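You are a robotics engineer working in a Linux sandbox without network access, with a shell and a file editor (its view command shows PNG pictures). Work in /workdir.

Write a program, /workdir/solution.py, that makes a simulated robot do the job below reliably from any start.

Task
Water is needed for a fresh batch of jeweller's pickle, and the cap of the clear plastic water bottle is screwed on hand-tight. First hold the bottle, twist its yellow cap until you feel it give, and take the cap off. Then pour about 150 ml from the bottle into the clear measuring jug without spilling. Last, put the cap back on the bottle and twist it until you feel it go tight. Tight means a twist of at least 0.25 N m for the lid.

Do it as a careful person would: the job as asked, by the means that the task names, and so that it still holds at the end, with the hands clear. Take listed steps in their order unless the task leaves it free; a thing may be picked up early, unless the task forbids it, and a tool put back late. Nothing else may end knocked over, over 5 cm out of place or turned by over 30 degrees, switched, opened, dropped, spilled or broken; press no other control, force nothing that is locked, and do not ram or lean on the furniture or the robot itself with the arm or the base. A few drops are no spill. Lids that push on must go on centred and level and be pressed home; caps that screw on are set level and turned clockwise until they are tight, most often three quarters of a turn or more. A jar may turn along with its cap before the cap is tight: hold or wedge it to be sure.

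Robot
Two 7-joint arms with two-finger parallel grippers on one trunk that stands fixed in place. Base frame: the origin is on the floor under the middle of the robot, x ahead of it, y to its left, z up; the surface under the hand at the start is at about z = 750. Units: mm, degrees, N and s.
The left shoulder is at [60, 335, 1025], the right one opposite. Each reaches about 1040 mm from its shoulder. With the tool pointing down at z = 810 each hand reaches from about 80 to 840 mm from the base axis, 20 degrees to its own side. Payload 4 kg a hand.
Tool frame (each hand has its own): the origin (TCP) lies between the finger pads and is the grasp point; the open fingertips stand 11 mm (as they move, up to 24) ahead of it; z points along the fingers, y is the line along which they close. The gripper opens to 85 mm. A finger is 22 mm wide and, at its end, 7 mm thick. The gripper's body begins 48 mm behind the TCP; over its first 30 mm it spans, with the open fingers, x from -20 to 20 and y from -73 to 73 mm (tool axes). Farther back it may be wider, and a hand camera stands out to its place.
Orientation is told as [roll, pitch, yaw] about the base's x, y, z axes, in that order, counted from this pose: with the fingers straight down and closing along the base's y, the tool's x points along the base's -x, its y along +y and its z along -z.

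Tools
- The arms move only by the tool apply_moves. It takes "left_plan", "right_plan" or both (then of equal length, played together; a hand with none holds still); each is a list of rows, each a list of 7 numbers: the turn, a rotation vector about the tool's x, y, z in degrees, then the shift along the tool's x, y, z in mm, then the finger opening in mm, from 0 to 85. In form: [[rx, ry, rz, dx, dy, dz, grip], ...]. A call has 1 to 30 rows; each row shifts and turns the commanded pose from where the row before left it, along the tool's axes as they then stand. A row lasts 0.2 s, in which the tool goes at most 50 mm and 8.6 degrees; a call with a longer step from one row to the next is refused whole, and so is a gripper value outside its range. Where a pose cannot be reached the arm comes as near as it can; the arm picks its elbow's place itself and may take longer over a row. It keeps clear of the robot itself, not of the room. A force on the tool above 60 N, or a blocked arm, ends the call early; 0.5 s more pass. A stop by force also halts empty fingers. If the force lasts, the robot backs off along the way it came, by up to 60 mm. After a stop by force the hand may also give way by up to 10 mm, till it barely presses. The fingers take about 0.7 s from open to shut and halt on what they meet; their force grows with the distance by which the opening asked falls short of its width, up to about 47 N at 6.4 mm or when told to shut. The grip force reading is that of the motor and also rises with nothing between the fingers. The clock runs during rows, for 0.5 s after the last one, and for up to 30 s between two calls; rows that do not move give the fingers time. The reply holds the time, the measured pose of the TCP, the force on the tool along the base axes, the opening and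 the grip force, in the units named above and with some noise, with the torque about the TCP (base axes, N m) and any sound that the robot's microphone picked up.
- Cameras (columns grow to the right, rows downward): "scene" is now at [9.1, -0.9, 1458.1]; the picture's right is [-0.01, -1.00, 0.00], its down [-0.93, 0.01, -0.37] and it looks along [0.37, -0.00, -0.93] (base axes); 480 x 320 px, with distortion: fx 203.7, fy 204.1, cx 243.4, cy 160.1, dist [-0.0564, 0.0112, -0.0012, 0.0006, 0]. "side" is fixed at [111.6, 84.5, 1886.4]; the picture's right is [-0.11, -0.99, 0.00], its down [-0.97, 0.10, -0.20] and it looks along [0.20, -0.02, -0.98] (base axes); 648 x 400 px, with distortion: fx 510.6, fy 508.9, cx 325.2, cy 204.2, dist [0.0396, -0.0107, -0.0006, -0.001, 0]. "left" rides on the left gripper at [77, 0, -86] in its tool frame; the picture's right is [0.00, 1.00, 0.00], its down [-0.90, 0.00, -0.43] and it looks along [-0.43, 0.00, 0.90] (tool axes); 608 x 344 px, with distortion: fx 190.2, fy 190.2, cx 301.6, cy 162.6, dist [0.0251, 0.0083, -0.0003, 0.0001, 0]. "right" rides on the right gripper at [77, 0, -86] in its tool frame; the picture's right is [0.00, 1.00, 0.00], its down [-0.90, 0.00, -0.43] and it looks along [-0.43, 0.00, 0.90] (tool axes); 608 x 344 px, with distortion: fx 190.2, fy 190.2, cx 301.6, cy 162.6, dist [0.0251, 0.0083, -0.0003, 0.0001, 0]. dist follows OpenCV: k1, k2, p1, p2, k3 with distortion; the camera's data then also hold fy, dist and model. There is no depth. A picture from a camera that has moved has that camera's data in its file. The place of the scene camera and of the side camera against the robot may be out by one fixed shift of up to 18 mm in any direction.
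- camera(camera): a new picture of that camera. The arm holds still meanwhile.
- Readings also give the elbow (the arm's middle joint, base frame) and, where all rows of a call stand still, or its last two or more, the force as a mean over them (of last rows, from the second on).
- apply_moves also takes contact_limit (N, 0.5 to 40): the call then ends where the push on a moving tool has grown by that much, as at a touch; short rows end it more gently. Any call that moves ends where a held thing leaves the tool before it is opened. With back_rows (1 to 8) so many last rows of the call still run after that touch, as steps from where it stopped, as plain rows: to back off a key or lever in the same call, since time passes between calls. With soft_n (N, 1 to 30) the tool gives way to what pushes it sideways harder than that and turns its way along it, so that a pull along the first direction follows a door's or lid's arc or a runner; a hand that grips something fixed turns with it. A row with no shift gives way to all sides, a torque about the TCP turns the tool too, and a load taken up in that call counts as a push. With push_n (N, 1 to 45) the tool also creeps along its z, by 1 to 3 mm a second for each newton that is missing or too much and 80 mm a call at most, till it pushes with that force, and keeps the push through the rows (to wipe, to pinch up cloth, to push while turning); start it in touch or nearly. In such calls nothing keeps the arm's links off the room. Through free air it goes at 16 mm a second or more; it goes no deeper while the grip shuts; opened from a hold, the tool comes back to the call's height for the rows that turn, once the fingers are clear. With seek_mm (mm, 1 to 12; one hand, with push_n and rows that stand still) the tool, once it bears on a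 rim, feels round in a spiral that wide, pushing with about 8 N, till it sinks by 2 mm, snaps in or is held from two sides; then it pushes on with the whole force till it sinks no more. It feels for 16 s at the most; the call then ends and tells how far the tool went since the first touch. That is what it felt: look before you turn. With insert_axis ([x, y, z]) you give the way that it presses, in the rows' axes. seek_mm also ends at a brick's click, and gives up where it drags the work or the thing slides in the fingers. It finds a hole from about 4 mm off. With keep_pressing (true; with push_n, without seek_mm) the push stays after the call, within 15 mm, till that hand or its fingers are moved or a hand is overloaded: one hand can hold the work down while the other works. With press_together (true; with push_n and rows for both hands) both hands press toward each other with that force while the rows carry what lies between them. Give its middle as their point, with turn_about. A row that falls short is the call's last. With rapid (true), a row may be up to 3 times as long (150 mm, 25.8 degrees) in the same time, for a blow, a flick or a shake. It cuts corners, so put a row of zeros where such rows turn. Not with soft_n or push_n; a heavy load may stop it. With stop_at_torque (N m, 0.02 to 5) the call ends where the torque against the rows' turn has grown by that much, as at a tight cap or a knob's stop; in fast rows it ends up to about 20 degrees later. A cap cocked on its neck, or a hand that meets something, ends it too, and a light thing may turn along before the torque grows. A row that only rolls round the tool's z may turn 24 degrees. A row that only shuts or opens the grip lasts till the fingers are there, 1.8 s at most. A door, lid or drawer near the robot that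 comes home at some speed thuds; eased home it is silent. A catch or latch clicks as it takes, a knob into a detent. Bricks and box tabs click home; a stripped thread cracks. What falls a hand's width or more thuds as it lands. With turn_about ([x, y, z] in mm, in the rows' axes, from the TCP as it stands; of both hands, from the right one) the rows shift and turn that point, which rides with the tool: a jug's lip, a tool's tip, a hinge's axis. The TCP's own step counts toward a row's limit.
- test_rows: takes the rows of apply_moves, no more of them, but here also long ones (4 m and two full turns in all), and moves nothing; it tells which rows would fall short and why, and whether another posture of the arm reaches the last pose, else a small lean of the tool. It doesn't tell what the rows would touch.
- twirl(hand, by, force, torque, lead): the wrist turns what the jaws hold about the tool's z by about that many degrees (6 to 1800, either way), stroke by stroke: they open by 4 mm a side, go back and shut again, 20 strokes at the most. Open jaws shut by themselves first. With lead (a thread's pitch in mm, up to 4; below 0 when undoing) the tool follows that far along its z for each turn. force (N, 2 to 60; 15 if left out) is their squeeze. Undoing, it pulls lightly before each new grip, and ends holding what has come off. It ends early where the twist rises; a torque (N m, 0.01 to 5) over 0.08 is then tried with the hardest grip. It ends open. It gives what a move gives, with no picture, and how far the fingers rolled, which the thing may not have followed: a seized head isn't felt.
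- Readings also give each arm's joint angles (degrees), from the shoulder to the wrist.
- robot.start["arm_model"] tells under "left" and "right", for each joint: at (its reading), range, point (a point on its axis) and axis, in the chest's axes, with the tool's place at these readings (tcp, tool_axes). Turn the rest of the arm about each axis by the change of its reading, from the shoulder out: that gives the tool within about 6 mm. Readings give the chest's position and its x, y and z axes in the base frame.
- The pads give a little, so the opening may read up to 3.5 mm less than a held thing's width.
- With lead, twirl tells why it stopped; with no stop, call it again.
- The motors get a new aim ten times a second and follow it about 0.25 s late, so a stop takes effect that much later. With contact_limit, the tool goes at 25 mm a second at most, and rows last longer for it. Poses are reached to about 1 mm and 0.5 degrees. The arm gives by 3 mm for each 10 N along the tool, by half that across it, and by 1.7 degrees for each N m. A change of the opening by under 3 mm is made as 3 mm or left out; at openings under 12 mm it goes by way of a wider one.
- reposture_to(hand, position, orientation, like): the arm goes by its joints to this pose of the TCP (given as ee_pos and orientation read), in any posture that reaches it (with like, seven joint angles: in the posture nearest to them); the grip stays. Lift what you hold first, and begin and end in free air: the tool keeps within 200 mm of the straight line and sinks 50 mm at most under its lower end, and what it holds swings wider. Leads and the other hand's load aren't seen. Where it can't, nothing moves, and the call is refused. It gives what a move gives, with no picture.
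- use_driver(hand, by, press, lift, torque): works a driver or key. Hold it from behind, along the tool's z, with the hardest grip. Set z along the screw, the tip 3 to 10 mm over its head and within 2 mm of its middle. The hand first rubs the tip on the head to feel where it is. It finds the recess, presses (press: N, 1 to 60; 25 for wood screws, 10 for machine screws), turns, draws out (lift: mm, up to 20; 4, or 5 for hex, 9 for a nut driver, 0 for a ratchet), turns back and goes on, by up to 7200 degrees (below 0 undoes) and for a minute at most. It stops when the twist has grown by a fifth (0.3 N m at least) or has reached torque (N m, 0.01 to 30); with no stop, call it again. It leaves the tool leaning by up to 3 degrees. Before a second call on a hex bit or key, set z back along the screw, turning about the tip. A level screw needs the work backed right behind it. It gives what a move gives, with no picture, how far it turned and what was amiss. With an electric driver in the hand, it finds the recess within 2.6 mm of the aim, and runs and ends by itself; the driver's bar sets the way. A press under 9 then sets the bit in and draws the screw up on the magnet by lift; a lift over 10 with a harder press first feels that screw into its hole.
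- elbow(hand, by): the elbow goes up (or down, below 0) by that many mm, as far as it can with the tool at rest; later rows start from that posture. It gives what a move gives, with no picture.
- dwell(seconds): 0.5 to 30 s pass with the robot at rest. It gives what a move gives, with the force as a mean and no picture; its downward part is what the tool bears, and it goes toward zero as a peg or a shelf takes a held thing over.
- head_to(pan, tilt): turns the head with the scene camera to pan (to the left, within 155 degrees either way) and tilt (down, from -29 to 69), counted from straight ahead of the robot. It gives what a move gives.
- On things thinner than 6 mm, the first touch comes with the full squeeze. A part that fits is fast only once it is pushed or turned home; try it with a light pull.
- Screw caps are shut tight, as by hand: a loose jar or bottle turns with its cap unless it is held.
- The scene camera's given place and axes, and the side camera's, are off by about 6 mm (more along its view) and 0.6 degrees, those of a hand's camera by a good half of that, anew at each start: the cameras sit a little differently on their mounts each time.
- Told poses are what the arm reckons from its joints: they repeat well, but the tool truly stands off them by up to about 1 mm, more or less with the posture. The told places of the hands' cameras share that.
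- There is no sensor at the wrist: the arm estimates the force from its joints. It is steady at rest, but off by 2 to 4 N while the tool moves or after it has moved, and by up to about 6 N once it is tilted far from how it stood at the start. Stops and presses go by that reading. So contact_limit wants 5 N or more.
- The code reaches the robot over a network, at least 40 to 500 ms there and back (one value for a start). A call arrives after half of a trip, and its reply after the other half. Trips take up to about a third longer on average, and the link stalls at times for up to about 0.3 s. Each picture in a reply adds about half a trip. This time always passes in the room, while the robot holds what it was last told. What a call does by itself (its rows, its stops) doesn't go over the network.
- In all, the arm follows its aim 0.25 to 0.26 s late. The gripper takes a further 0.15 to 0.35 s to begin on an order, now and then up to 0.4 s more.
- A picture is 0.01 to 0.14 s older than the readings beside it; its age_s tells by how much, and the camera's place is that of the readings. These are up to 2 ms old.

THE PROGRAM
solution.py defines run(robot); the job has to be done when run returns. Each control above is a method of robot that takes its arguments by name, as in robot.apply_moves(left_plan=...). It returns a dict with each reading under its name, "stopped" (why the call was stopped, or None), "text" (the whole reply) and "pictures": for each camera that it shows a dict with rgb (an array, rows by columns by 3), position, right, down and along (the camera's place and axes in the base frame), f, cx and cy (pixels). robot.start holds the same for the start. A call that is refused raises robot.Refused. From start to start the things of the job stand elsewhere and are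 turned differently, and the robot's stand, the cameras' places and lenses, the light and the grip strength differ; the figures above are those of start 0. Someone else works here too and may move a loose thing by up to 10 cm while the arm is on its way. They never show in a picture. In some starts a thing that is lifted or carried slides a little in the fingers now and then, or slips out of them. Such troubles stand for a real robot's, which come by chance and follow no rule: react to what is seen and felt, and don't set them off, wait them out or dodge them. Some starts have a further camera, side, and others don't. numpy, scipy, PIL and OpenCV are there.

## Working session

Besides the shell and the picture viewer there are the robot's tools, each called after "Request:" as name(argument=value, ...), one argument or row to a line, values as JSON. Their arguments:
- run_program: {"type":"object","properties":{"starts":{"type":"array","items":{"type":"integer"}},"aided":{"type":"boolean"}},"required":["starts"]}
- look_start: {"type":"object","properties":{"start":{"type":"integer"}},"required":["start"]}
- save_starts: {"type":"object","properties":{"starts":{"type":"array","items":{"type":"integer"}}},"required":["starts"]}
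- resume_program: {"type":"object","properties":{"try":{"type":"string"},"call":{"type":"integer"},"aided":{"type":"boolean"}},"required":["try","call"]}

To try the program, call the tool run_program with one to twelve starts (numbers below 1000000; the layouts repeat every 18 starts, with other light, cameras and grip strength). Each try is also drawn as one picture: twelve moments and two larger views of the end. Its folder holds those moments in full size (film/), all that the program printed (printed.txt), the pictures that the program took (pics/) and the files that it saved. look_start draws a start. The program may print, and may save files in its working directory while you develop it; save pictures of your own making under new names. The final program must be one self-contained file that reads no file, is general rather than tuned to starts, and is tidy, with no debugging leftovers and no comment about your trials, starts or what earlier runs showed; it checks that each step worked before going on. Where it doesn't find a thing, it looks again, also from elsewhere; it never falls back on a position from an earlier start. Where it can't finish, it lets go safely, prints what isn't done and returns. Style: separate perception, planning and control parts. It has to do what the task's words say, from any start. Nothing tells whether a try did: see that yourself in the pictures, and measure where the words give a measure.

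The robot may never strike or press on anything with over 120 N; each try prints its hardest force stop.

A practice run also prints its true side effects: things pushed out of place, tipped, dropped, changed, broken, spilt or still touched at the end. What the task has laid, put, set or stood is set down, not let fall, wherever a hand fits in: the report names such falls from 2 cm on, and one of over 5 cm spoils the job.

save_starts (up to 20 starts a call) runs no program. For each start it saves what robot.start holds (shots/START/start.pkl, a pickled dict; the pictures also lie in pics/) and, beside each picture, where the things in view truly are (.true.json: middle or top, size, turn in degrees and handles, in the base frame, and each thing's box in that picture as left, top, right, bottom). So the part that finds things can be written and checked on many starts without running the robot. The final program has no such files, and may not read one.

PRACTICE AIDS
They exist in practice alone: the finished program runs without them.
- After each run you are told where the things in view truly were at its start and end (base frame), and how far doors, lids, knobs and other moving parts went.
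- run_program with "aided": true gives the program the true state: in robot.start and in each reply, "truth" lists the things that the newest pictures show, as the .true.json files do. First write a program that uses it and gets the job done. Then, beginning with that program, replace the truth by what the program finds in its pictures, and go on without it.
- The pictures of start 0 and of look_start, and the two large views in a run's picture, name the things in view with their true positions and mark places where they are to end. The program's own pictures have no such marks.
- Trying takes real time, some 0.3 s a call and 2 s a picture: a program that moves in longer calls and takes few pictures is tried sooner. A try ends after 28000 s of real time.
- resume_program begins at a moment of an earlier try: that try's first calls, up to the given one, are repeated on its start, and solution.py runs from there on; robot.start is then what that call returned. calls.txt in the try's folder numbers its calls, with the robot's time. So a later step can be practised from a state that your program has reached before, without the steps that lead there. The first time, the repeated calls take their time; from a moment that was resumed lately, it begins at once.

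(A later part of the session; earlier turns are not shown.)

View /workdir/dev/m0.png

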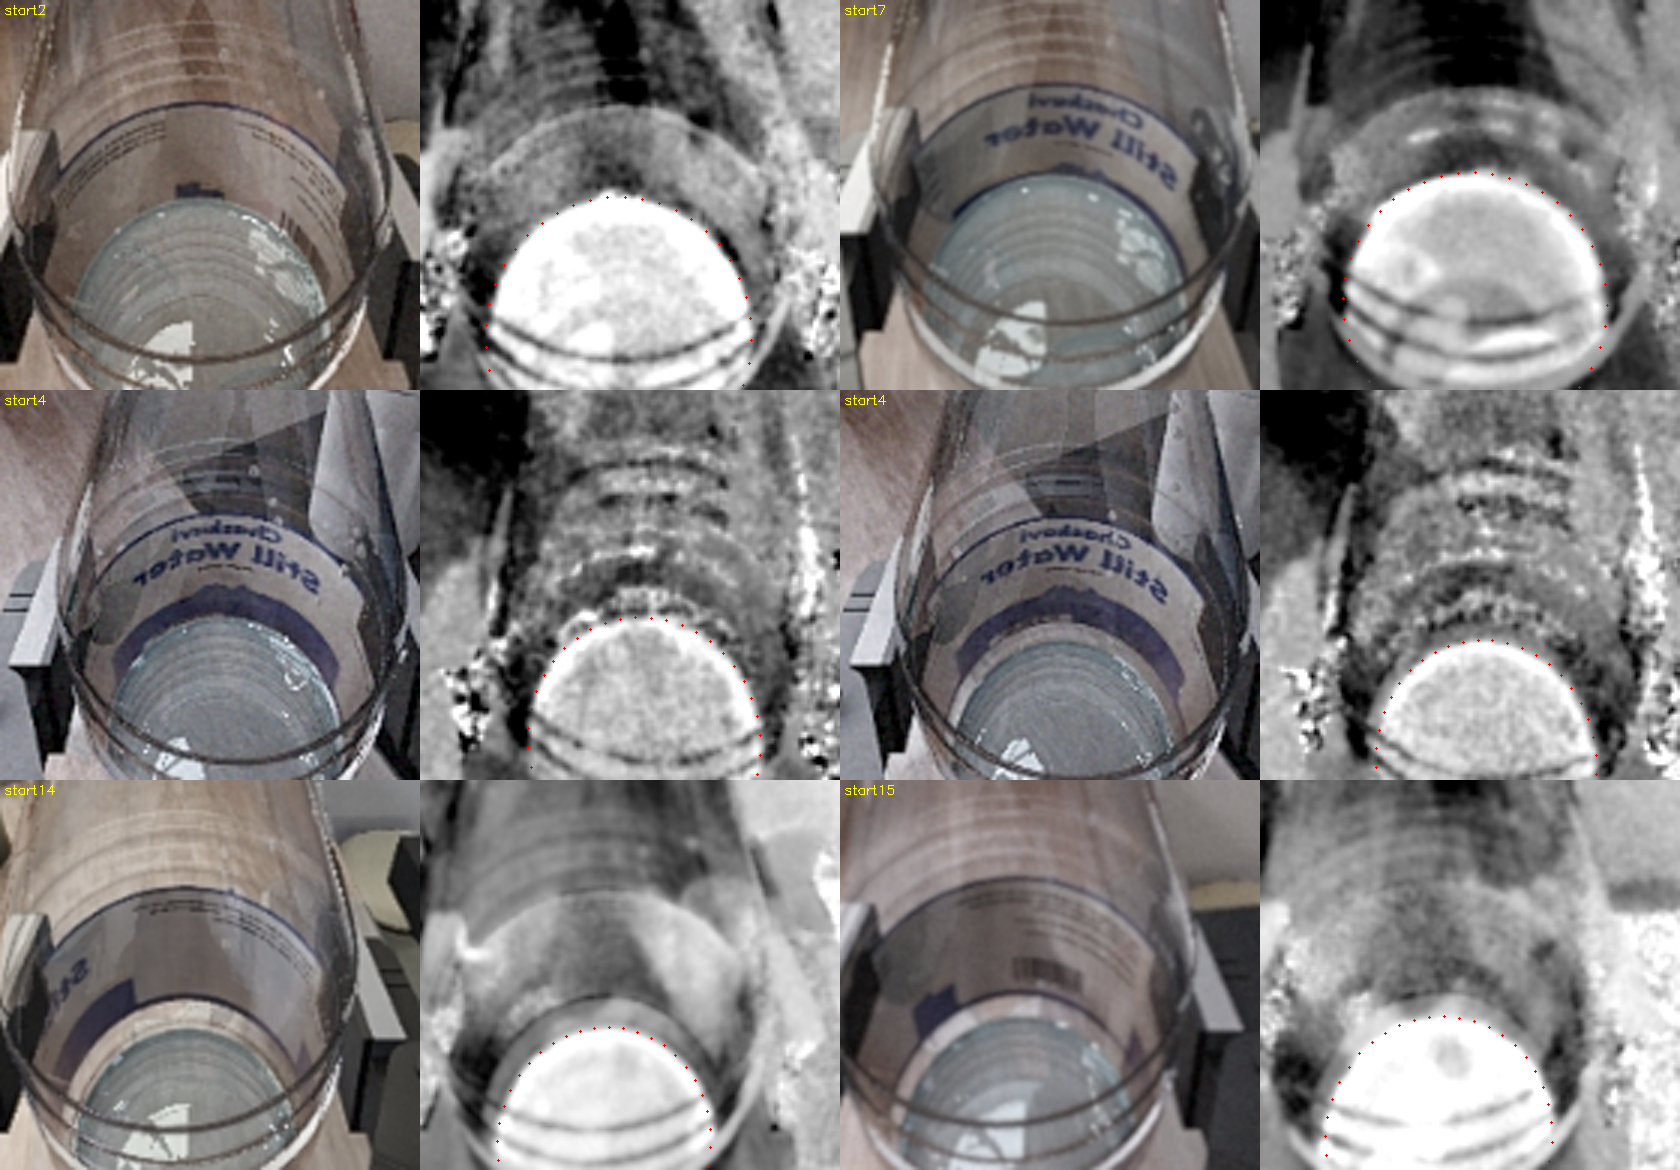

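```bash
cd /workdir && ls -la . src dev runs | head -120 && cat dev/build.sh && cat src/devtail.py
```

```text
.:
total 84
drwxr-xr-x  9 agent agent  4096 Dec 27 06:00 .
drwxr-xr-x 22 root  root   4096 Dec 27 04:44 ..
drwxr-xr-x  2 agent agent  4096 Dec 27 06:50 __pycache__
drwxr-xr-x  2 agent agent  4096 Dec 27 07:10 dev
drwxr-xr-x  2 agent agent  4096 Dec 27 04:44 pics
drwxr-xr-x 22 agent agent  4096 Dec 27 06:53 runs
drwxr-xr-x 38 agent agent  4096 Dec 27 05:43 shots
-rw-r--r--  1 agent agent 45678 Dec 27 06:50 solution.py
drwxr-xr-x  2 agent agent  4096 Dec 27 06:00 src
drwxr-xr-x  3 agent agent  4096 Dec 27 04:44 start0

dev:
total 3700
drwxr-xr-x 2 agent agent    4096 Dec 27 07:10 .
drwxr-xr-x 9 agent agent    4096 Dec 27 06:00 ..
-rwxr-xr-x 1 agent agent     128 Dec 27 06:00 build.sh
-rw-r--r-- 1 agent agent     873 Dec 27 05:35 common.py
-rw-r--r-- 1 agent agent     981 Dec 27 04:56 e1.py
-rw-r--r-- 1 agent agent     722 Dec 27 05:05 e2.py
-rw-r--r-- 1 agent agent     627 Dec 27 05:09 e3.py
-rw-r--r-- 1 agent agent    1231 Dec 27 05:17 e4.py
-rw-r--r-- 1 agent agent     254 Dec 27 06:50 ed.py
-rw-r--r-- 1 agent agent    4588 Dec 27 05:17 explib.py
-rw-r--r-- 1 agent agent    1973 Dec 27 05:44 jugdet.py
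-rw-r--r-- 1 agent agent    1684 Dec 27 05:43 jugfit.py
-rw-r--r-- 1 agent agent    1171 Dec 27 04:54 kin.py
-rw-r--r-- 1 agent agent    1423 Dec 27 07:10 lev.py
-rw-r--r-- 1 agent agent 2466001 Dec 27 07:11 m0.png
-rw-r--r-- 1 agent agent 1212864 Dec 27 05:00 m1.png
-rw-r--r-- 1 agent agent     733 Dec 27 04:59 mont.py
-rw-r--r-- 1 agent agent    1244 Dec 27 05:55 pourkin.py
-rw-r--r-- 1 agent agent    1020 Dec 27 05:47 prof.py
-rw-r--r-- 1 agent agent    2023 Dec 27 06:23 runlib.py
-rw-r--r-- 1 agent agent    1340 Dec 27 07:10 slip.py
-rw-r--r-- 1 agent agent    2246 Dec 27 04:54 srs.py
-rw-r--r-- 1 agent agent    1325 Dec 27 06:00 t1.py
-rw-r--r-- 1 agent agent     963 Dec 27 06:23 t2.py
-rw-r--r-- 1 agent agent    1656 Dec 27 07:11 t3.py
-rw-r--r-- 1 agent agent    2474 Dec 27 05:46 wood.py

runs:
total 88
drwxr-xr-x 22 agent agent 4096 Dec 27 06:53 .
drwxr-xr-x  9 agent agent 4096 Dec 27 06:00 ..
drwxr-xr-x  4 agent agent 4096 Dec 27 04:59 002_start3
drwxr-xr-x  4 agent agent 4096 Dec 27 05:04 003_start3
drwxr-xr-x  4 agent agent 4096 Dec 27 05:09 004_start3
drwxr-xr-x  4 agent agent 4096 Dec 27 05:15 005_start3
drwxr-xr-x  4 agent agent 4096 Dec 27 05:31 006_start3
drwxr-xr-x  4 agent agent 4096 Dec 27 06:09 008_start0
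drwxr-xr-x  4 agent agent 4096 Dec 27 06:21 008_start3
drwxr-xr-x  4 agent agent 4096 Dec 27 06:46 009_start0
drwxr-xr-x  4 agent agent 4096 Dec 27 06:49 009_start1
drwxr-xr-x  4 agent agent 4096 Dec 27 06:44 009_start2
drwxr-xr-x  4 agent agent 4096 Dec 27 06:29 009_start4
drwxr-xr-x  4 agent agent 4096 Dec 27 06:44 009_start5
drwxr-xr-x  4 agent agent 4096 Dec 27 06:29 009_start6
drwxr-xr-x  4 agent agent 4096 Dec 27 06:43 009_start7
drwxr-xr-x  4 agent agent 4096 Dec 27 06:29 009_start8
drwxr-xr-x  4 agent agent 4096 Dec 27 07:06 010_start13
drwxr-xr-x  4 agent agent 4096 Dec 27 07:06 010_start14
drwxr-xr-x  4 agent agent 4096 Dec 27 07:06 010_start15
drwxr-xr-x  4 agent agent 4096 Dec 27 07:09 010_start4
drwxr-xr-x  4 agent agent 4096 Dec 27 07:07 010_start6

src:
total 56
drwxr-xr-x 2 agent agent  4096 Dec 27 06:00 .
drwxr-xr-x 9 agent agent  4096 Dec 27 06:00 ..
-rw-r--r-- 1 agent agent  3081 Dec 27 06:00 devtail.py
-rw-r--r-- 1 agent agent 42625 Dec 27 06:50 main.py
#!/bin/sh
cat /workdir/src/main.py /workdir/src/devtail.py > /workdir/solution.py && python3 -m py_compile /workdir/solution.py


# ---------------- development logging (not part of the final program) ----------------
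import json as _json, time as _time, traceback as _tb
_LOG = []
_STATE = {"n": 0, "truth": {}}
def _fmt(x):
    if isinstance(x, (list, tuple)): return "(" + " ".join(_fmt(v) for v in x) + ")"
    if isinstance(x, np.ndarray): return "[" + " ".join("%.1f" % v for v in x.ravel()) + "]"
    if isinstance(x, (float, np.floating)): return "%.3g" % x if abs(x) < 10 else "%.1f" % x
    return str(x)
def note(*a):
    _LOG.append("      # " + " ".join(_fmt(x) for x in a))
class _Spy:
    def __init__(s, robot):
        s._r = robot; s.start = robot.start; s.Refused = robot.Refused; s._rec = []; s._last = dict(robot.start)
        s._truth(robot.start)
    def _truth(s, rep):
        out = ""
        for o in rep.get("truth") or []:
            if o["name"] in ("water bottle", "lid", "measuring jug"):
                c = list(o["centre"])
                if o["name"] == "measuring jug":
                    y = np.radians(o["yaw"]); c = [round(c[0] - 16 * np.cos(y)), round(c[1] - 16 * np.sin(y)), c[2]]
                out += " %s %s y%g t%g" % (o["name"].split()[-1], " ".join("%g" % v for v in c), o["yaw"], o["tilt"])
        return out
    def __getattr__(s, name):
        def call(**kw):
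            _STATE["n"] += 1
            rep = getattr(s._r, name)(**kw)
            s._last.update(rep)
            s._rec.append({"n": _STATE["n"], "name": name, "camera": kw.get("camera"), "r": {k: v for k, v in s._last.items() if k.startswith(("left_", "right_", "clock"))}, "truth": [o for o in rep.get("truth") or [] if o["name"] in ("water bottle", "lid", "measuring jug")]})
            f = lambda v: " ".join("%g" % x for x in v)
            if name == "camera":
                _LOG.append("%d cam %s%s" % (_STATE["n"], kw["camera"], s._truth(rep)))
                return rep
            h = kw.get("hand") or ("right" if "right_plan" in kw else "left"); o = "left" if h == "right" else "right"
            rows = kw.get(h + "_plan", [])
            opt = " ".join("%s=%g" % (k[:7], v) for k, v in kw.items() if isinstance(v, (int, float)))
            _LOG.append("%d %s %s%s %s t=%.0f p %s o %s F %s M %s w %g q %s | M %s w %g" % (_STATE["n"], h[0].upper(), name[:5], len(rows) or "", opt, rep["clock"], f(rep[h + "_ee_pos"]), f(rep[h + "_orientation"]), f(rep[h + "_contact_force"]), f(rep[h + "_moment"]), rep[h + "_width"], f(np.round(rep[h + "_joint angles"])), rep[o + "_moment"][2], rep[o + "_width"]))
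            ex = [l for l in rep["text"].split("\n") if l.split(":")[0] not in rep and "joints allow" not in l and l.strip()]
            if ex or rep.get("stopped"): _LOG.append("      >> %s" % (ex or rep.get("stopped")))
            return rep
        return call
_run = run
def run(robot):
    spy = _Spy(robot)
    try:
        _run(spy)
    except Exception:
        print(_tb.format_exc()[-700:])
    finally:
        open("log.txt", "w").write("\n".join(_LOG) + "\n")
        _json.dump(spy._rec, open("rec.json", "w"), default=lambda v: np.asarray(v).tolist())
```

```bash
cd /workdir && wc src/main.py && sed -n 1,520p src/main.py
```

```text
  987  4554 42625 src/main.py
"""Uncap the water bottle, pour 150 ml into the measuring jug, and cap the bottle again.

The left hand holds the bottle from the side and reads its water level with the hand camera;
the right hand works the cap from above. Units: mm, degrees, ml, N and N m, in the base frame.
"""
from functools import cached_property
from typing import NamedTuple

import cv2
import numpy as np
from scipy import ndimage, optimize
from scipy.spatial.transform import Rotation

# ======================================================================================
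# The things and the robot
# ======================================================================================

TABLE = 750.0
DOSE = 150.0
DOSE_TOLERANCE = 8.0
TIGHT_TORQUE = 0.6


class Band(NamedTuple):
    """An upright yellow cylinder on the bottle; heights count from the bottle's foot."""
    radius: float
    bottom: float
    top: float


CAP = Band(15.5, 198.0, 215.5)  # with the tamper ring under it
RING = Band(15.0, 197.5, 202.0)  # stays on the neck
CAP_WIDTH = 31.3
CAP_LEAD = 3.2
CAP_GRIP_HEIGHT = TABLE + 226.0

BOTTLE_RADIUS = 32.0
BOTTLE_WIDTH = 59.0
MOUTH_HEIGHT = 212.0
MOUTH_RADIUS = 11.5
INSIDE_HEIGHTS = (1.0, 10.0, 120.0, 130.0, 140.0, 150.0, 160.0, 170.0, 180.0, 188.0, MOUTH_HEIGHT)
INSIDE_RADII = (26.0, 31.2, 31.2, 30.0, 27.5, 23.5, 19.5, 15.5, 12.5, MOUTH_RADIUS, MOUTH_RADIUS)
BODY_GRIP_HEIGHT = 114.0
BODY_GRIP_PITCH = 15.0

JUG_RIM = (58.5, 142.0)  # radius and height
JUG_FOOT = (48.5, 4.0)

SHOULDER = {"left": np.array([60.0, 332.0, 1025.0]), "right": np.array([60.0, -332.0, 1025.0])}
UPPER_ARM, FOREARM, HAND_LENGTH = 420.8, 314.3, 309.5
# Distance behind the TCP, half width and half thickness of the open hand and the wrist.
HAND_OUTLINE = ((-11, 55, 11), (20, 65, 15), (50, 75, 20), (80, 75, 25), (110, 60, 40),
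                (150, 48, 48), (190, 48, 48), (230, 48, 48), (270, 52, 52), (310, 55, 55),
                (350, 45, 45))
OPEN = 85.0
UP = np.array([0.0, 0.0, 1.0])
FINGERS_DOWN = np.diag([-1.0, 1.0, -1.0])


class Trouble(Exception):
    """A step did not work and could not be put right."""


# ======================================================================================
# Geometry
# ======================================================================================

class Pose(NamedTuple):
    position: np.ndarray
    rotation: np.ndarray

    def shifted(self, shift):
        return Pose(self.position + shift, self.rotation)

    def at_height(self, height):
        return Pose(point(self.position, height), self.rotation)

    def rolled(self, angle):
        return Pose(self.position, self.rotation @ turn(UP, angle))

    def to_base(self, points):
        return self.position + np.asarray(points, float) @ self.rotation.T

    def to_tool(self, points):
        return (np.asarray(points, float) - self.position) @ self.rotation


def point(place, height):
    return np.array([place[0], place[1], height], float)


def heading(azimuth):
    angle = np.radians(azimuth)
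    return np.stack([np.cos(angle), np.sin(angle), np.zeros_like(angle)], -1)


def turn(axis, angle):
    return Rotation.from_rotvec(np.asarray(axis, float) * angle, degrees=True).as_matrix()


def turn_between(first, second):
    return Rotation.from_matrix(first.T @ second).as_rotvec(degrees=True)


def distance(first, second):
    return np.linalg.norm(np.subtract(first, second), axis=-1)


def wrap(angle):
    return (angle + 180.0) % 360.0 - 180.0


def grid(xs, ys):
    return np.stack(np.meshgrid(xs, ys, indexing="ij"), -1).astype(float)


def lifted(places, height):
    return np.concatenate([places, np.full(places.shape[:-1] + (1,), float(height))], -1)


# ======================================================================================
# Perception
# ======================================================================================

class Blob(NamedTuple):
    """The convex outline of a yellow patch in a picture."""
    middle: np.ndarray
    area: float
    width: float
    colour: float = 1.0


def outline_of(pixels):
    moments = cv2.moments(cv2.convexHull(np.asarray(pixels, np.float32)))
    area = max(moments["m00"], 1e-6)
    return Blob(np.array([moments["m10"], moments["m01"]]) / area, area, np.ptp(pixels[:, 0]))


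class View:
    """A picture with its camera model and the images that are derived from it."""

    def __init__(self, picture):
        self.rgb = np.asarray(picture["rgb"], np.float32)
        self.origin = np.array(picture["position"], float)
        self.axes = np.array([picture["right"], picture["down"], picture["along"]], float)
        self.focal = np.array([picture["f"], picture.get("fy", picture["f"])], float)
        self.centre = np.array([picture["cx"], picture["cy"]], float)
        self.lens = np.array(picture.get("dist", np.zeros(5)), float)

    def _distort(self, flat):
        k1, k2, p1, p2, k3 = self.lens
        x, y = flat[..., 0], flat[..., 1]
        r2 = x * x + y * y
        gain = 1 + r2 * (k1 + r2 * (k2 + r2 * k3))
        return np.stack([x * gain + 2 * p1 * x * y + p2 * (r2 + 2 * x * x),
                         y * gain + p1 * (r2 + 2 * y * y) + 2 * p2 * x * y], -1)

    def project(self, points):
        """Pixels of points; what lies far outside the field of view lands outside the picture."""
        local = (np.asarray(points, float) - self.origin) @ self.axes.T
        flat = local[..., :2] / np.maximum(local[..., 2:], 1e-3)
        outside = (flat ** 2).sum(-1, keepdims=True) > 5.0
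        return np.where(outside, -999.0, self.centre + self.focal * self._distort(flat))

    def ray(self, pixel):
        seen = (np.asarray(pixel, float) - self.centre) / self.focal
        flat = seen
        for _ in range(12):
            flat = flat + seen - self._distort(flat)
        direction = np.append(flat, 1.0) @ self.axes
        return direction / np.linalg.norm(direction)

    @staticmethod
    def sample(image, pixels):
        """Values of an image at pixels, and zero outside it."""
        where = [pixels[..., 1], pixels[..., 0]]
        return ndimage.map_coordinates(image, where, order=1, output=np.float32)

    def _log(self, blur):
        return np.log(cv2.GaussianBlur(self.rgb, (0, 0), blur) + 6.0)

    @cached_property
    def yellow_blobs(self):
        red, green, blue = np.moveaxis(cv2.GaussianBlur(self.rgb, (0, 0), 0.7), -1, 0)
        yellow = (np.minimum(red, green) - blue) / (np.maximum(red, green) + 12.0)
        mask = ((yellow > 0.38) & (green < 1.12 * red)).astype(np.uint8)
        labels, _ = ndimage.label(cv2.morphologyEx(mask, cv2.MORPH_CLOSE, np.ones((3, 3))))
        corners = np.array([[-0.4, -0.4], [-0.4, 0.4], [0.4, -0.4], [0.4, 0.4]])
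        blobs = []
        for label, box in enumerate(ndimage.find_objects(labels), 1):
            rows, columns = np.nonzero(labels[box] == label)
            if len(rows) >= 12:
                rows, columns = rows + box[0].start, columns + box[1].start
                pixels = (np.column_stack([columns, rows])[:, None] + corners).reshape(-1, 2)
                colour = np.percentile(yellow[rows, columns], 80)
                blobs.append(outline_of(pixels)._replace(colour=colour))
        return blobs

    @cached_property
    def edge_field(self):
        """Edge directions as doubled angles; faint and strong edges count almost alike."""
        grey = self._log(0.8).mean(-1)
        gx, gy = cv2.Sobel(grey, cv2.CV_32F, 1, 0), cv2.Sobel(grey, cv2.CV_32F, 0, 1)
        energy = gx * gx + gy * gy
        weight = 1.0 / (energy + 4.0 * np.median(energy) + 1e-9)
        return [cv2.GaussianBlur(part * weight, (0, 0), 1.0)
                for part in (gx * gx - gy * gy, 2 * gx * gy)]

    def edge_support(self, points, tangents):
        """How well the picture's edges run along a curve, point by point, from -1 to 1."""
        pixels = self.project(points)
        along = self.project(points + tangents) - pixels
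        tx, ty = np.moveaxis(along / (np.linalg.norm(along, axis=-1, keepdims=True) + 1e-9), -1, 0)
        cosine, sine = (self.sample(part, pixels) for part in self.edge_field)
        return -(cosine * (tx * tx - ty * ty) + sine * 2 * tx * ty)

    @cached_property
    def water_tint(self):
        red, green, blue = np.moveaxis(self._log(1.0), -1, 0)
        return (green + blue) / 2 - red

    def bare_table(self, seeds):
        """Mask of the smooth, wood-coloured surface that most of the seed places lie on."""
        log = self._log(1.2)
        features = np.dstack([log.mean(-1), log[..., 0] - log[..., 1], log[..., 1] - log[..., 2]])
        pixels = self.project(lifted(seeds, TABLE)).astype(int)
        columns, rows = pixels[((pixels >= 0) & (pixels < log.shape[1::-1])).all(-1)].T
        warm = features[rows, columns][features[rows, columns, 1] > 0.02]
        if len(warm) < 30:
            return np.zeros(log.shape[:2], np.float32)
        light, redness, yellowness = np.moveaxis(features - np.median(warm, 0), -1, 0)
        wooden = ((light > -0.9) & (light < 0.7) & (redness > -0.14) & (redness < 0.22)
                  & (abs(yellowness - 0.6 * redness) < 0.08))
        slopes = [cv2.Sobel(features * np.float32([1, 3, 3]), cv2.CV_32F, *order) / 8
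                  for order in ((0, 1), (1, 0))]
        smooth = np.sqrt(np.square(slopes).sum((0, -1))) < 0.05
        labels, count = ndimage.label(ndimage.binary_opening(wooden & smooth, np.ones((3, 3))))
        seeded = np.bincount(labels[rows, columns], minlength=count + 1) > 0.12 * len(rows)
        seeded[0] = False
        rest, _ = ndimage.label(~seeded[labels], np.ones((3, 3)))
        specks = np.bincount(rest.ravel()) < 60
        return (seeded[labels] | specks[rest]).astype(np.float32)


CIRCLE = heading(np.arange(0.0, 360.0, 9.0))


def band_outline(view, band, foot, axis=UP):
    """The outline that a band of the bottle has in a view."""
    across = CIRCLE - np.outer(CIRCLE @ axis, axis)
    rims = [foot + band.radius * across + height * axis for height in (band.bottom, band.top)]
    return outline_of(view.project(np.concatenate(rims)))


def place_from_above(view, blob, band):
    """Where a standing bottle is if the blob is its band, and the blob's relative size."""
    def on_band(pixel):
        ray = view.ray(pixel)
        drop = TABLE + (band.bottom + band.top) / 2 - view.origin[2]
        return (view.origin + ray * drop / min(ray[2], -0.05))[:2]

    seen = place = on_band(blob.middle)
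    for _ in range(3):
        expected = band_outline(view, band, point(place, TABLE))
        place = place + seen - on_band(expected.middle)
    return place, np.sqrt(blob.area / expected.area)


def within_work_area(place):
    return 120.0 < place[0] < 700.0 and abs(place[1]) < 600.0


def cap_sightings(view, band=CAP):
    """Places where the view may show the cap, each with its likeness from 0 to 1."""
    sightings = []
    for blob in view.yellow_blobs:
        place, size = place_from_above(view, blob, band)
        if within_work_area(place) and 0.5 < size < 1.5:
            colour = np.clip((blob.colour - 0.35) / 0.25, 0.1, 1.0)
            sightings.append((place, colour * np.exp(-(np.log(size) / 0.35) ** 2)))
    return sightings


def cap_candidates(views):
    """Places of the cap, those first on which the views agree best."""
    sightings = [cap_sightings(view) for view in views]

    def support(place):
        return sum(max((likeness * np.exp(-(distance(place, other) / 40.0) ** 2)
                        for other, likeness in seen), default=0.0) for seen in sightings)

    candidates = []
    for place in sorted((place for seen in sightings for place, _ in seen), key=support)[::-1]:
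        if support(place) > 0.25 and all(distance(place, other) > 40.0 for other in candidates):
            candidates.append(place)
    return candidates


def cap_near(view, guess, reach=170.0, band=CAP):
    """The place of the cap in a near view from above, or None."""
    near = [(likeness * np.exp(-(distance(place, guess) / reach) ** 2), place)
            for place, likeness in cap_sightings(view, band)
            if likeness > 0.4 and distance(place, guess) < reach]
    return max(near, key=lambda pair: pair[0])[1] if near else None


def band_offset(view, band, foot, axis=UP):
    """How far a band that the left camera sees from its side lies off its place, or None."""
    def misfit(offset, blob):
        expected = band_outline(view, band, foot + offset, axis)
        return [*(expected.middle - blob.middle), expected.width - blob.width]

    width = band_outline(view, band, foot, axis).width
    fits = [optimize.least_squares(misfit, np.ones(3), diff_step=0.02, args=(blob,), max_nfev=20).x
            for blob in view.yellow_blobs if 0.6 * width < blob.width < 1.5 * width]
    return min(fits, key=np.linalg.norm, default=None)


def jug_likeness(view, places):
    """Edge support for the jug's rim, foot and flanks, if it stood at each of the places."""
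    feet = lifted(places, TABLE)[..., None, :]
    tangents = np.cross(UP, CIRCLE)
    score = sum(view.edge_support(feet + radius * CIRCLE + height * UP, tangents).mean(-1)
                for radius, height in (JUG_RIM, JUG_FOOT))
    flare = (JUG_RIM[0] - JUG_FOOT[0]) / (JUG_RIM[1] - JUG_FOOT[1])
    eye = view.origin - feet[..., 0, :]
    cone = (JUG_FOOT[0] + flare * eye[..., 2]) / np.maximum(np.hypot(eye[..., 0], eye[..., 1]), 1)
    spread = np.arccos(np.minimum(cone, 1.0))
    heights = np.linspace(10.0, JUG_RIM[1] - 7.0, 10)[:, None]
    for sign in (-1, 1):
        out = heading(np.degrees(np.arctan2(eye[..., 1], eye[..., 0]) + sign * spread))[..., None, :]
        flank = feet + out * (JUG_FOOT[0] + flare * heights) + heights * UP
        score += 0.25 * (cone < 0.9) * view.edge_support(flank, out * flare + UP).mean(-1)
    return score


def find_jug(views, middle, span):
    """The likeliest place of the jug around a middle, and its mean support in the views."""
    steps = [np.arange(-half, half + 1.0, 5.0) for half in span]
    places = np.asarray(middle) + grid(*steps)
    score = sum(ndimage.maximum_filter(jug_likeness(view, places), 3) for view in views)
    score = ndimage.uniform_filter(score, 3) / len(views)
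    best = np.unravel_index(np.argmax(score), score.shape)
    return places[best], score[best]


def water_level(view, foot):
    """Height of the water in the upright bottle, and the contrast of its surface's outline."""
    away = foot - view.origin
    arc = heading(np.degrees(np.arctan2(away[1], away[0])) + np.arange(-110.0, 111.0, 5.0))
    levels = np.arange(15.0, 175.0, 0.5)
    radii = np.interp(levels, INSIDE_HEIGHTS, INSIDE_RADII)[:, None, None]
    centres = foot + levels[:, None, None] * UP

    def tint(margins):
        return np.mean([view.sample(view.water_tint, view.project(centres + (radii + margin) * arc))
                        for margin in margins], 0)

    contrast = np.clip(tint((-1.5, -3.0, -4.5)) - tint((1.5, 3.0, 4.5)), -0.1, 0.1).mean(-1)
    best = np.argmax(contrast)
    return levels[best], contrast[best]


class TableMap:
    """How tall things may be on each spot of the table, carved out of several views."""

    CELL = 5.0
    CORNER = np.array([-100.0, -750.0])
    LEVELS = (170.0, 130.0, 85.0, 45.0, 0.0)
    TALLEST = 200.0

    def __init__(self, views, bottle):
        self.places = self.CORNER + self.CELL * grid(np.arange(180), np.arange(310))
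        seeds = self.places[distance(self.places, bottle) < 170.0]
        self.heights = np.full(self.places.shape[:2], self.TALLEST)
        for view in views:
            bare = view.bare_table(seeds)
            for level in self.LEVELS:
                seen = view.sample(bare, view.project(lifted(self.places, TABLE + level))) > 0.5
                self.heights[seen] = np.minimum(self.heights[seen], level)
        self.heights[distance(self.places, bottle) < BOTTLE_RADIUS + 25.0] = 0.0
        self.bare = ndimage.binary_closing(self.heights == 0.0, np.ones((4, 4)))
        self.heights[self.bare] = 0.0
        self._clear_front()

    def _clear_front(self):
        """Nothing stands before the table's front edge, nor beside its front strip."""
        on_table = self.bare.sum(0) > 15
        if on_table.any():
            edge = int(np.median(self.bare.argmax(0)[on_table]))
            self.heights[:edge + 4] = 0.0
            self.heights[:edge + 30, np.flatnonzero(on_table)[-1] - 3:] = 0.0
            self.bare[:edge] = False

    def _cells(self, points):
        cells = np.rint((points[..., :2] - self.CORNER) / self.CELL).astype(int)
        return tuple(np.moveaxis(np.clip(cells, 0, np.array(self.bare.shape) - 1), -1, 0))

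    def is_bare(self, points):
        return self.bare[self._cells(points)]

    def is_free(self, points):
        return self.heights[self._cells(points)] <= points[..., 2] - TABLE


# ======================================================================================
# Planning
# ======================================================================================

def wrist_reach(side, pose):
    return distance(pose.position - HAND_LENGTH * pose.rotation[:, 2], SHOULDER[side])


def joint_angles(side, pose, flipped=False):
    """The posture with the elbow on top; flipped chooses the wrist's other branch."""
    reach = pose.position - HAND_LENGTH * pose.rotation[:, 2] - SHOULDER[side]
    span = np.clip(np.linalg.norm(reach), UPPER_ARM - FOREARM + 1, UPPER_ARM + FOREARM - 1)
    bend = np.arccos((span ** 2 - UPPER_ARM ** 2 - FOREARM ** 2) / (2 * UPPER_ARM * FOREARM))
    rise = np.arctan2(FOREARM * np.sin(bend), UPPER_ARM + FOREARM * np.cos(bend))
    swing = np.degrees(np.arctan2(reach[1], reach[0]))
    lean = np.degrees(np.arctan2(np.hypot(reach[0], reach[1]), reach[2]) - rise)
    forearm = turn(UP, swing) @ turn((0, 1, 0), lean + np.degrees(bend))
    hand = forearm.T @ pose.rotation @ turn(UP, 180.0)
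    twist = np.degrees(np.arctan2(hand[1, 2], hand[0, 2]))
    nod = np.degrees(np.arccos(np.clip(hand[2, 2], -1.0, 1.0)))
    roll = np.degrees(np.arctan2(hand[2, 1], -hand[2, 0]))
    if flipped:
        twist, nod, roll = wrap(twist + 180.0), -nod, wrap(roll + 180.0)
    sign = 1.0 if side == "left" else -1.0
    return np.array([-sign * swing, lean, 0.0, np.degrees(bend), sign * twist, nod, sign * roll])


def tool_pose(side, angles):
    """The pose that the joint angles give."""
    sign = 1.0 if side == "left" else -1.0
    q1, q2, q3, q4, q5, q6, q7 = angles
    upper = turn(UP, -sign * q1) @ turn((0, 1, 0), q2)
    fore = upper @ turn(UP, sign * q3) @ turn((0, 1, 0), q4)
    hand = fore @ turn(UP, sign * q5) @ turn((0, 1, 0), q6) @ turn(UP, sign * q7 + 180.0)
    links = UPPER_ARM * upper + FOREARM * fore + HAND_LENGTH * hand
    return Pose(SHOULDER[side] + links[:, 2], hand)


def overhead_pose(side, place, height, wrist=0.0):
    """Fingers straight down over a place, rolled so that the last joint stands at wrist."""
    pose = Pose(point(place, height), FINGERS_DOWN)
    sign = 1.0 if side == "left" else -1.0
    return pose.rolled(sign * (wrist - joint_angles(side, pose)[6]))


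def body_grip(place, azimuth):
    """The left hand round the standing bottle, pointing along an azimuth, camera on top."""
    pitch = np.radians(BODY_GRIP_PITCH)
    along = heading(azimuth) * np.cos(pitch) - UP * np.sin(pitch)
    top = heading(azimuth) * np.sin(pitch) + UP * np.cos(pitch)
    rotation = np.column_stack([top, np.cross(along, top), along])
    return Pose(point(place, TABLE + BODY_GRIP_HEIGHT), rotation)


def approach_pose(grip, back, up):
    level = point(grip.rotation[:, 2], 0.0)
    return grip.shifted(up * UP - back * level / np.linalg.norm(level))


APPROACH = ((110.0, 150.0), (75.0, 75.0), (40.0, 15.0))  # back and up from the grip


def hand_underside(margin):
    return np.array([[-thickness, share * (width + margin), -behind]
                     for behind, width, thickness in HAND_OUTLINE
                     for share in (-1.0, -0.5, 0.0, 0.5, 1.0)])


def plan_work_place(table, bottle, jug):
    """The place nearest to the bottle where both hands can work on it, and the grip's azimuth."""
    steps = np.arange(-300.0, 301.0, 10.0)
    places = (bottle + grid(steps, steps)).reshape(-1, 2)
    places = places[distance(places, SHOULDER["right"][:2]) < 620.0]
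    stays = distance(places, bottle) < 1.0
    disc = np.concatenate([radius * CIRCLE[::2, :2] for radius in (0.0, 25.0, 50.0)])
    fits = stays | (distance(places, jug) > 190.0)
    for share in np.linspace(0.2, 1.0, 9):
        passed = bottle + share * (places - bottle)
        fits &= stays | (table.is_bare(passed[:, None] + disc).all(-1)
                         & (distance(passed, jug) > min(160.0, distance(bottle, jug) - 5.0)))
    places, stays = places[fits], stays[fits]
    options = []
    for azimuth in np.arange(-115.0, -54.0, 5.0):
        grip = body_grip((0.0, 0.0), azimuth)
        good = np.ones(len(places), bool)
        for back, up in APPROACH + ((0.0, 0.0),):
            pose = approach_pose(grip, back, up)
            hand = lifted(places, 0.0)[:, None] + pose.to_base(hand_underside(10.0))
            good &= table.is_free(hand).all(-1)
            good &= (distance(hand[..., :2], jug) > 110.0).all(-1)
            good &= wrist_reach("left", pose.shifted(lifted(places, 0.0))) > 280.0
        cost = distance(places, bottle) + 100.0 * ~stays + abs(azimuth + 90.0)
        options += [(value, azimuth, place) for value, place in zip(cost[good], places[good])]
    if not options:
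        raise Trouble("there is no room to take hold of the bottle")
    _, azimuth, place = min(options, key=lambda option: option[0])
    return place, azimuth


def standby_pose(jug):
    """Where the right hand keeps out of the left one's way, with the jug in its view."""
    place = np.clip(jug[0], 280.0, 400.0), np.clip(jug[1] - 190.0, -620.0, -230.0)
    return Pose(point(place, TABLE + 330.0), FINGERS_DOWN).rolled(180.0)


SLICE = 0.5
SLICE_HEIGHTS = np.arange(INSIDE_HEIGHTS[0] + SLICE / 2, MOUTH_HEIGHT, SLICE)
SLICE_RADII = np.interp(SLICE_HEIGHTS, INSIDE_HEIGHTS, INSIDE_RADII)


def volume_below(level):
    volumes = np.cumsum(np.pi * SLICE_RADII ** 2) * SLICE / 1000.0
    return np.interp(level, SLICE_HEIGHTS + SLICE / 2, volumes)
```

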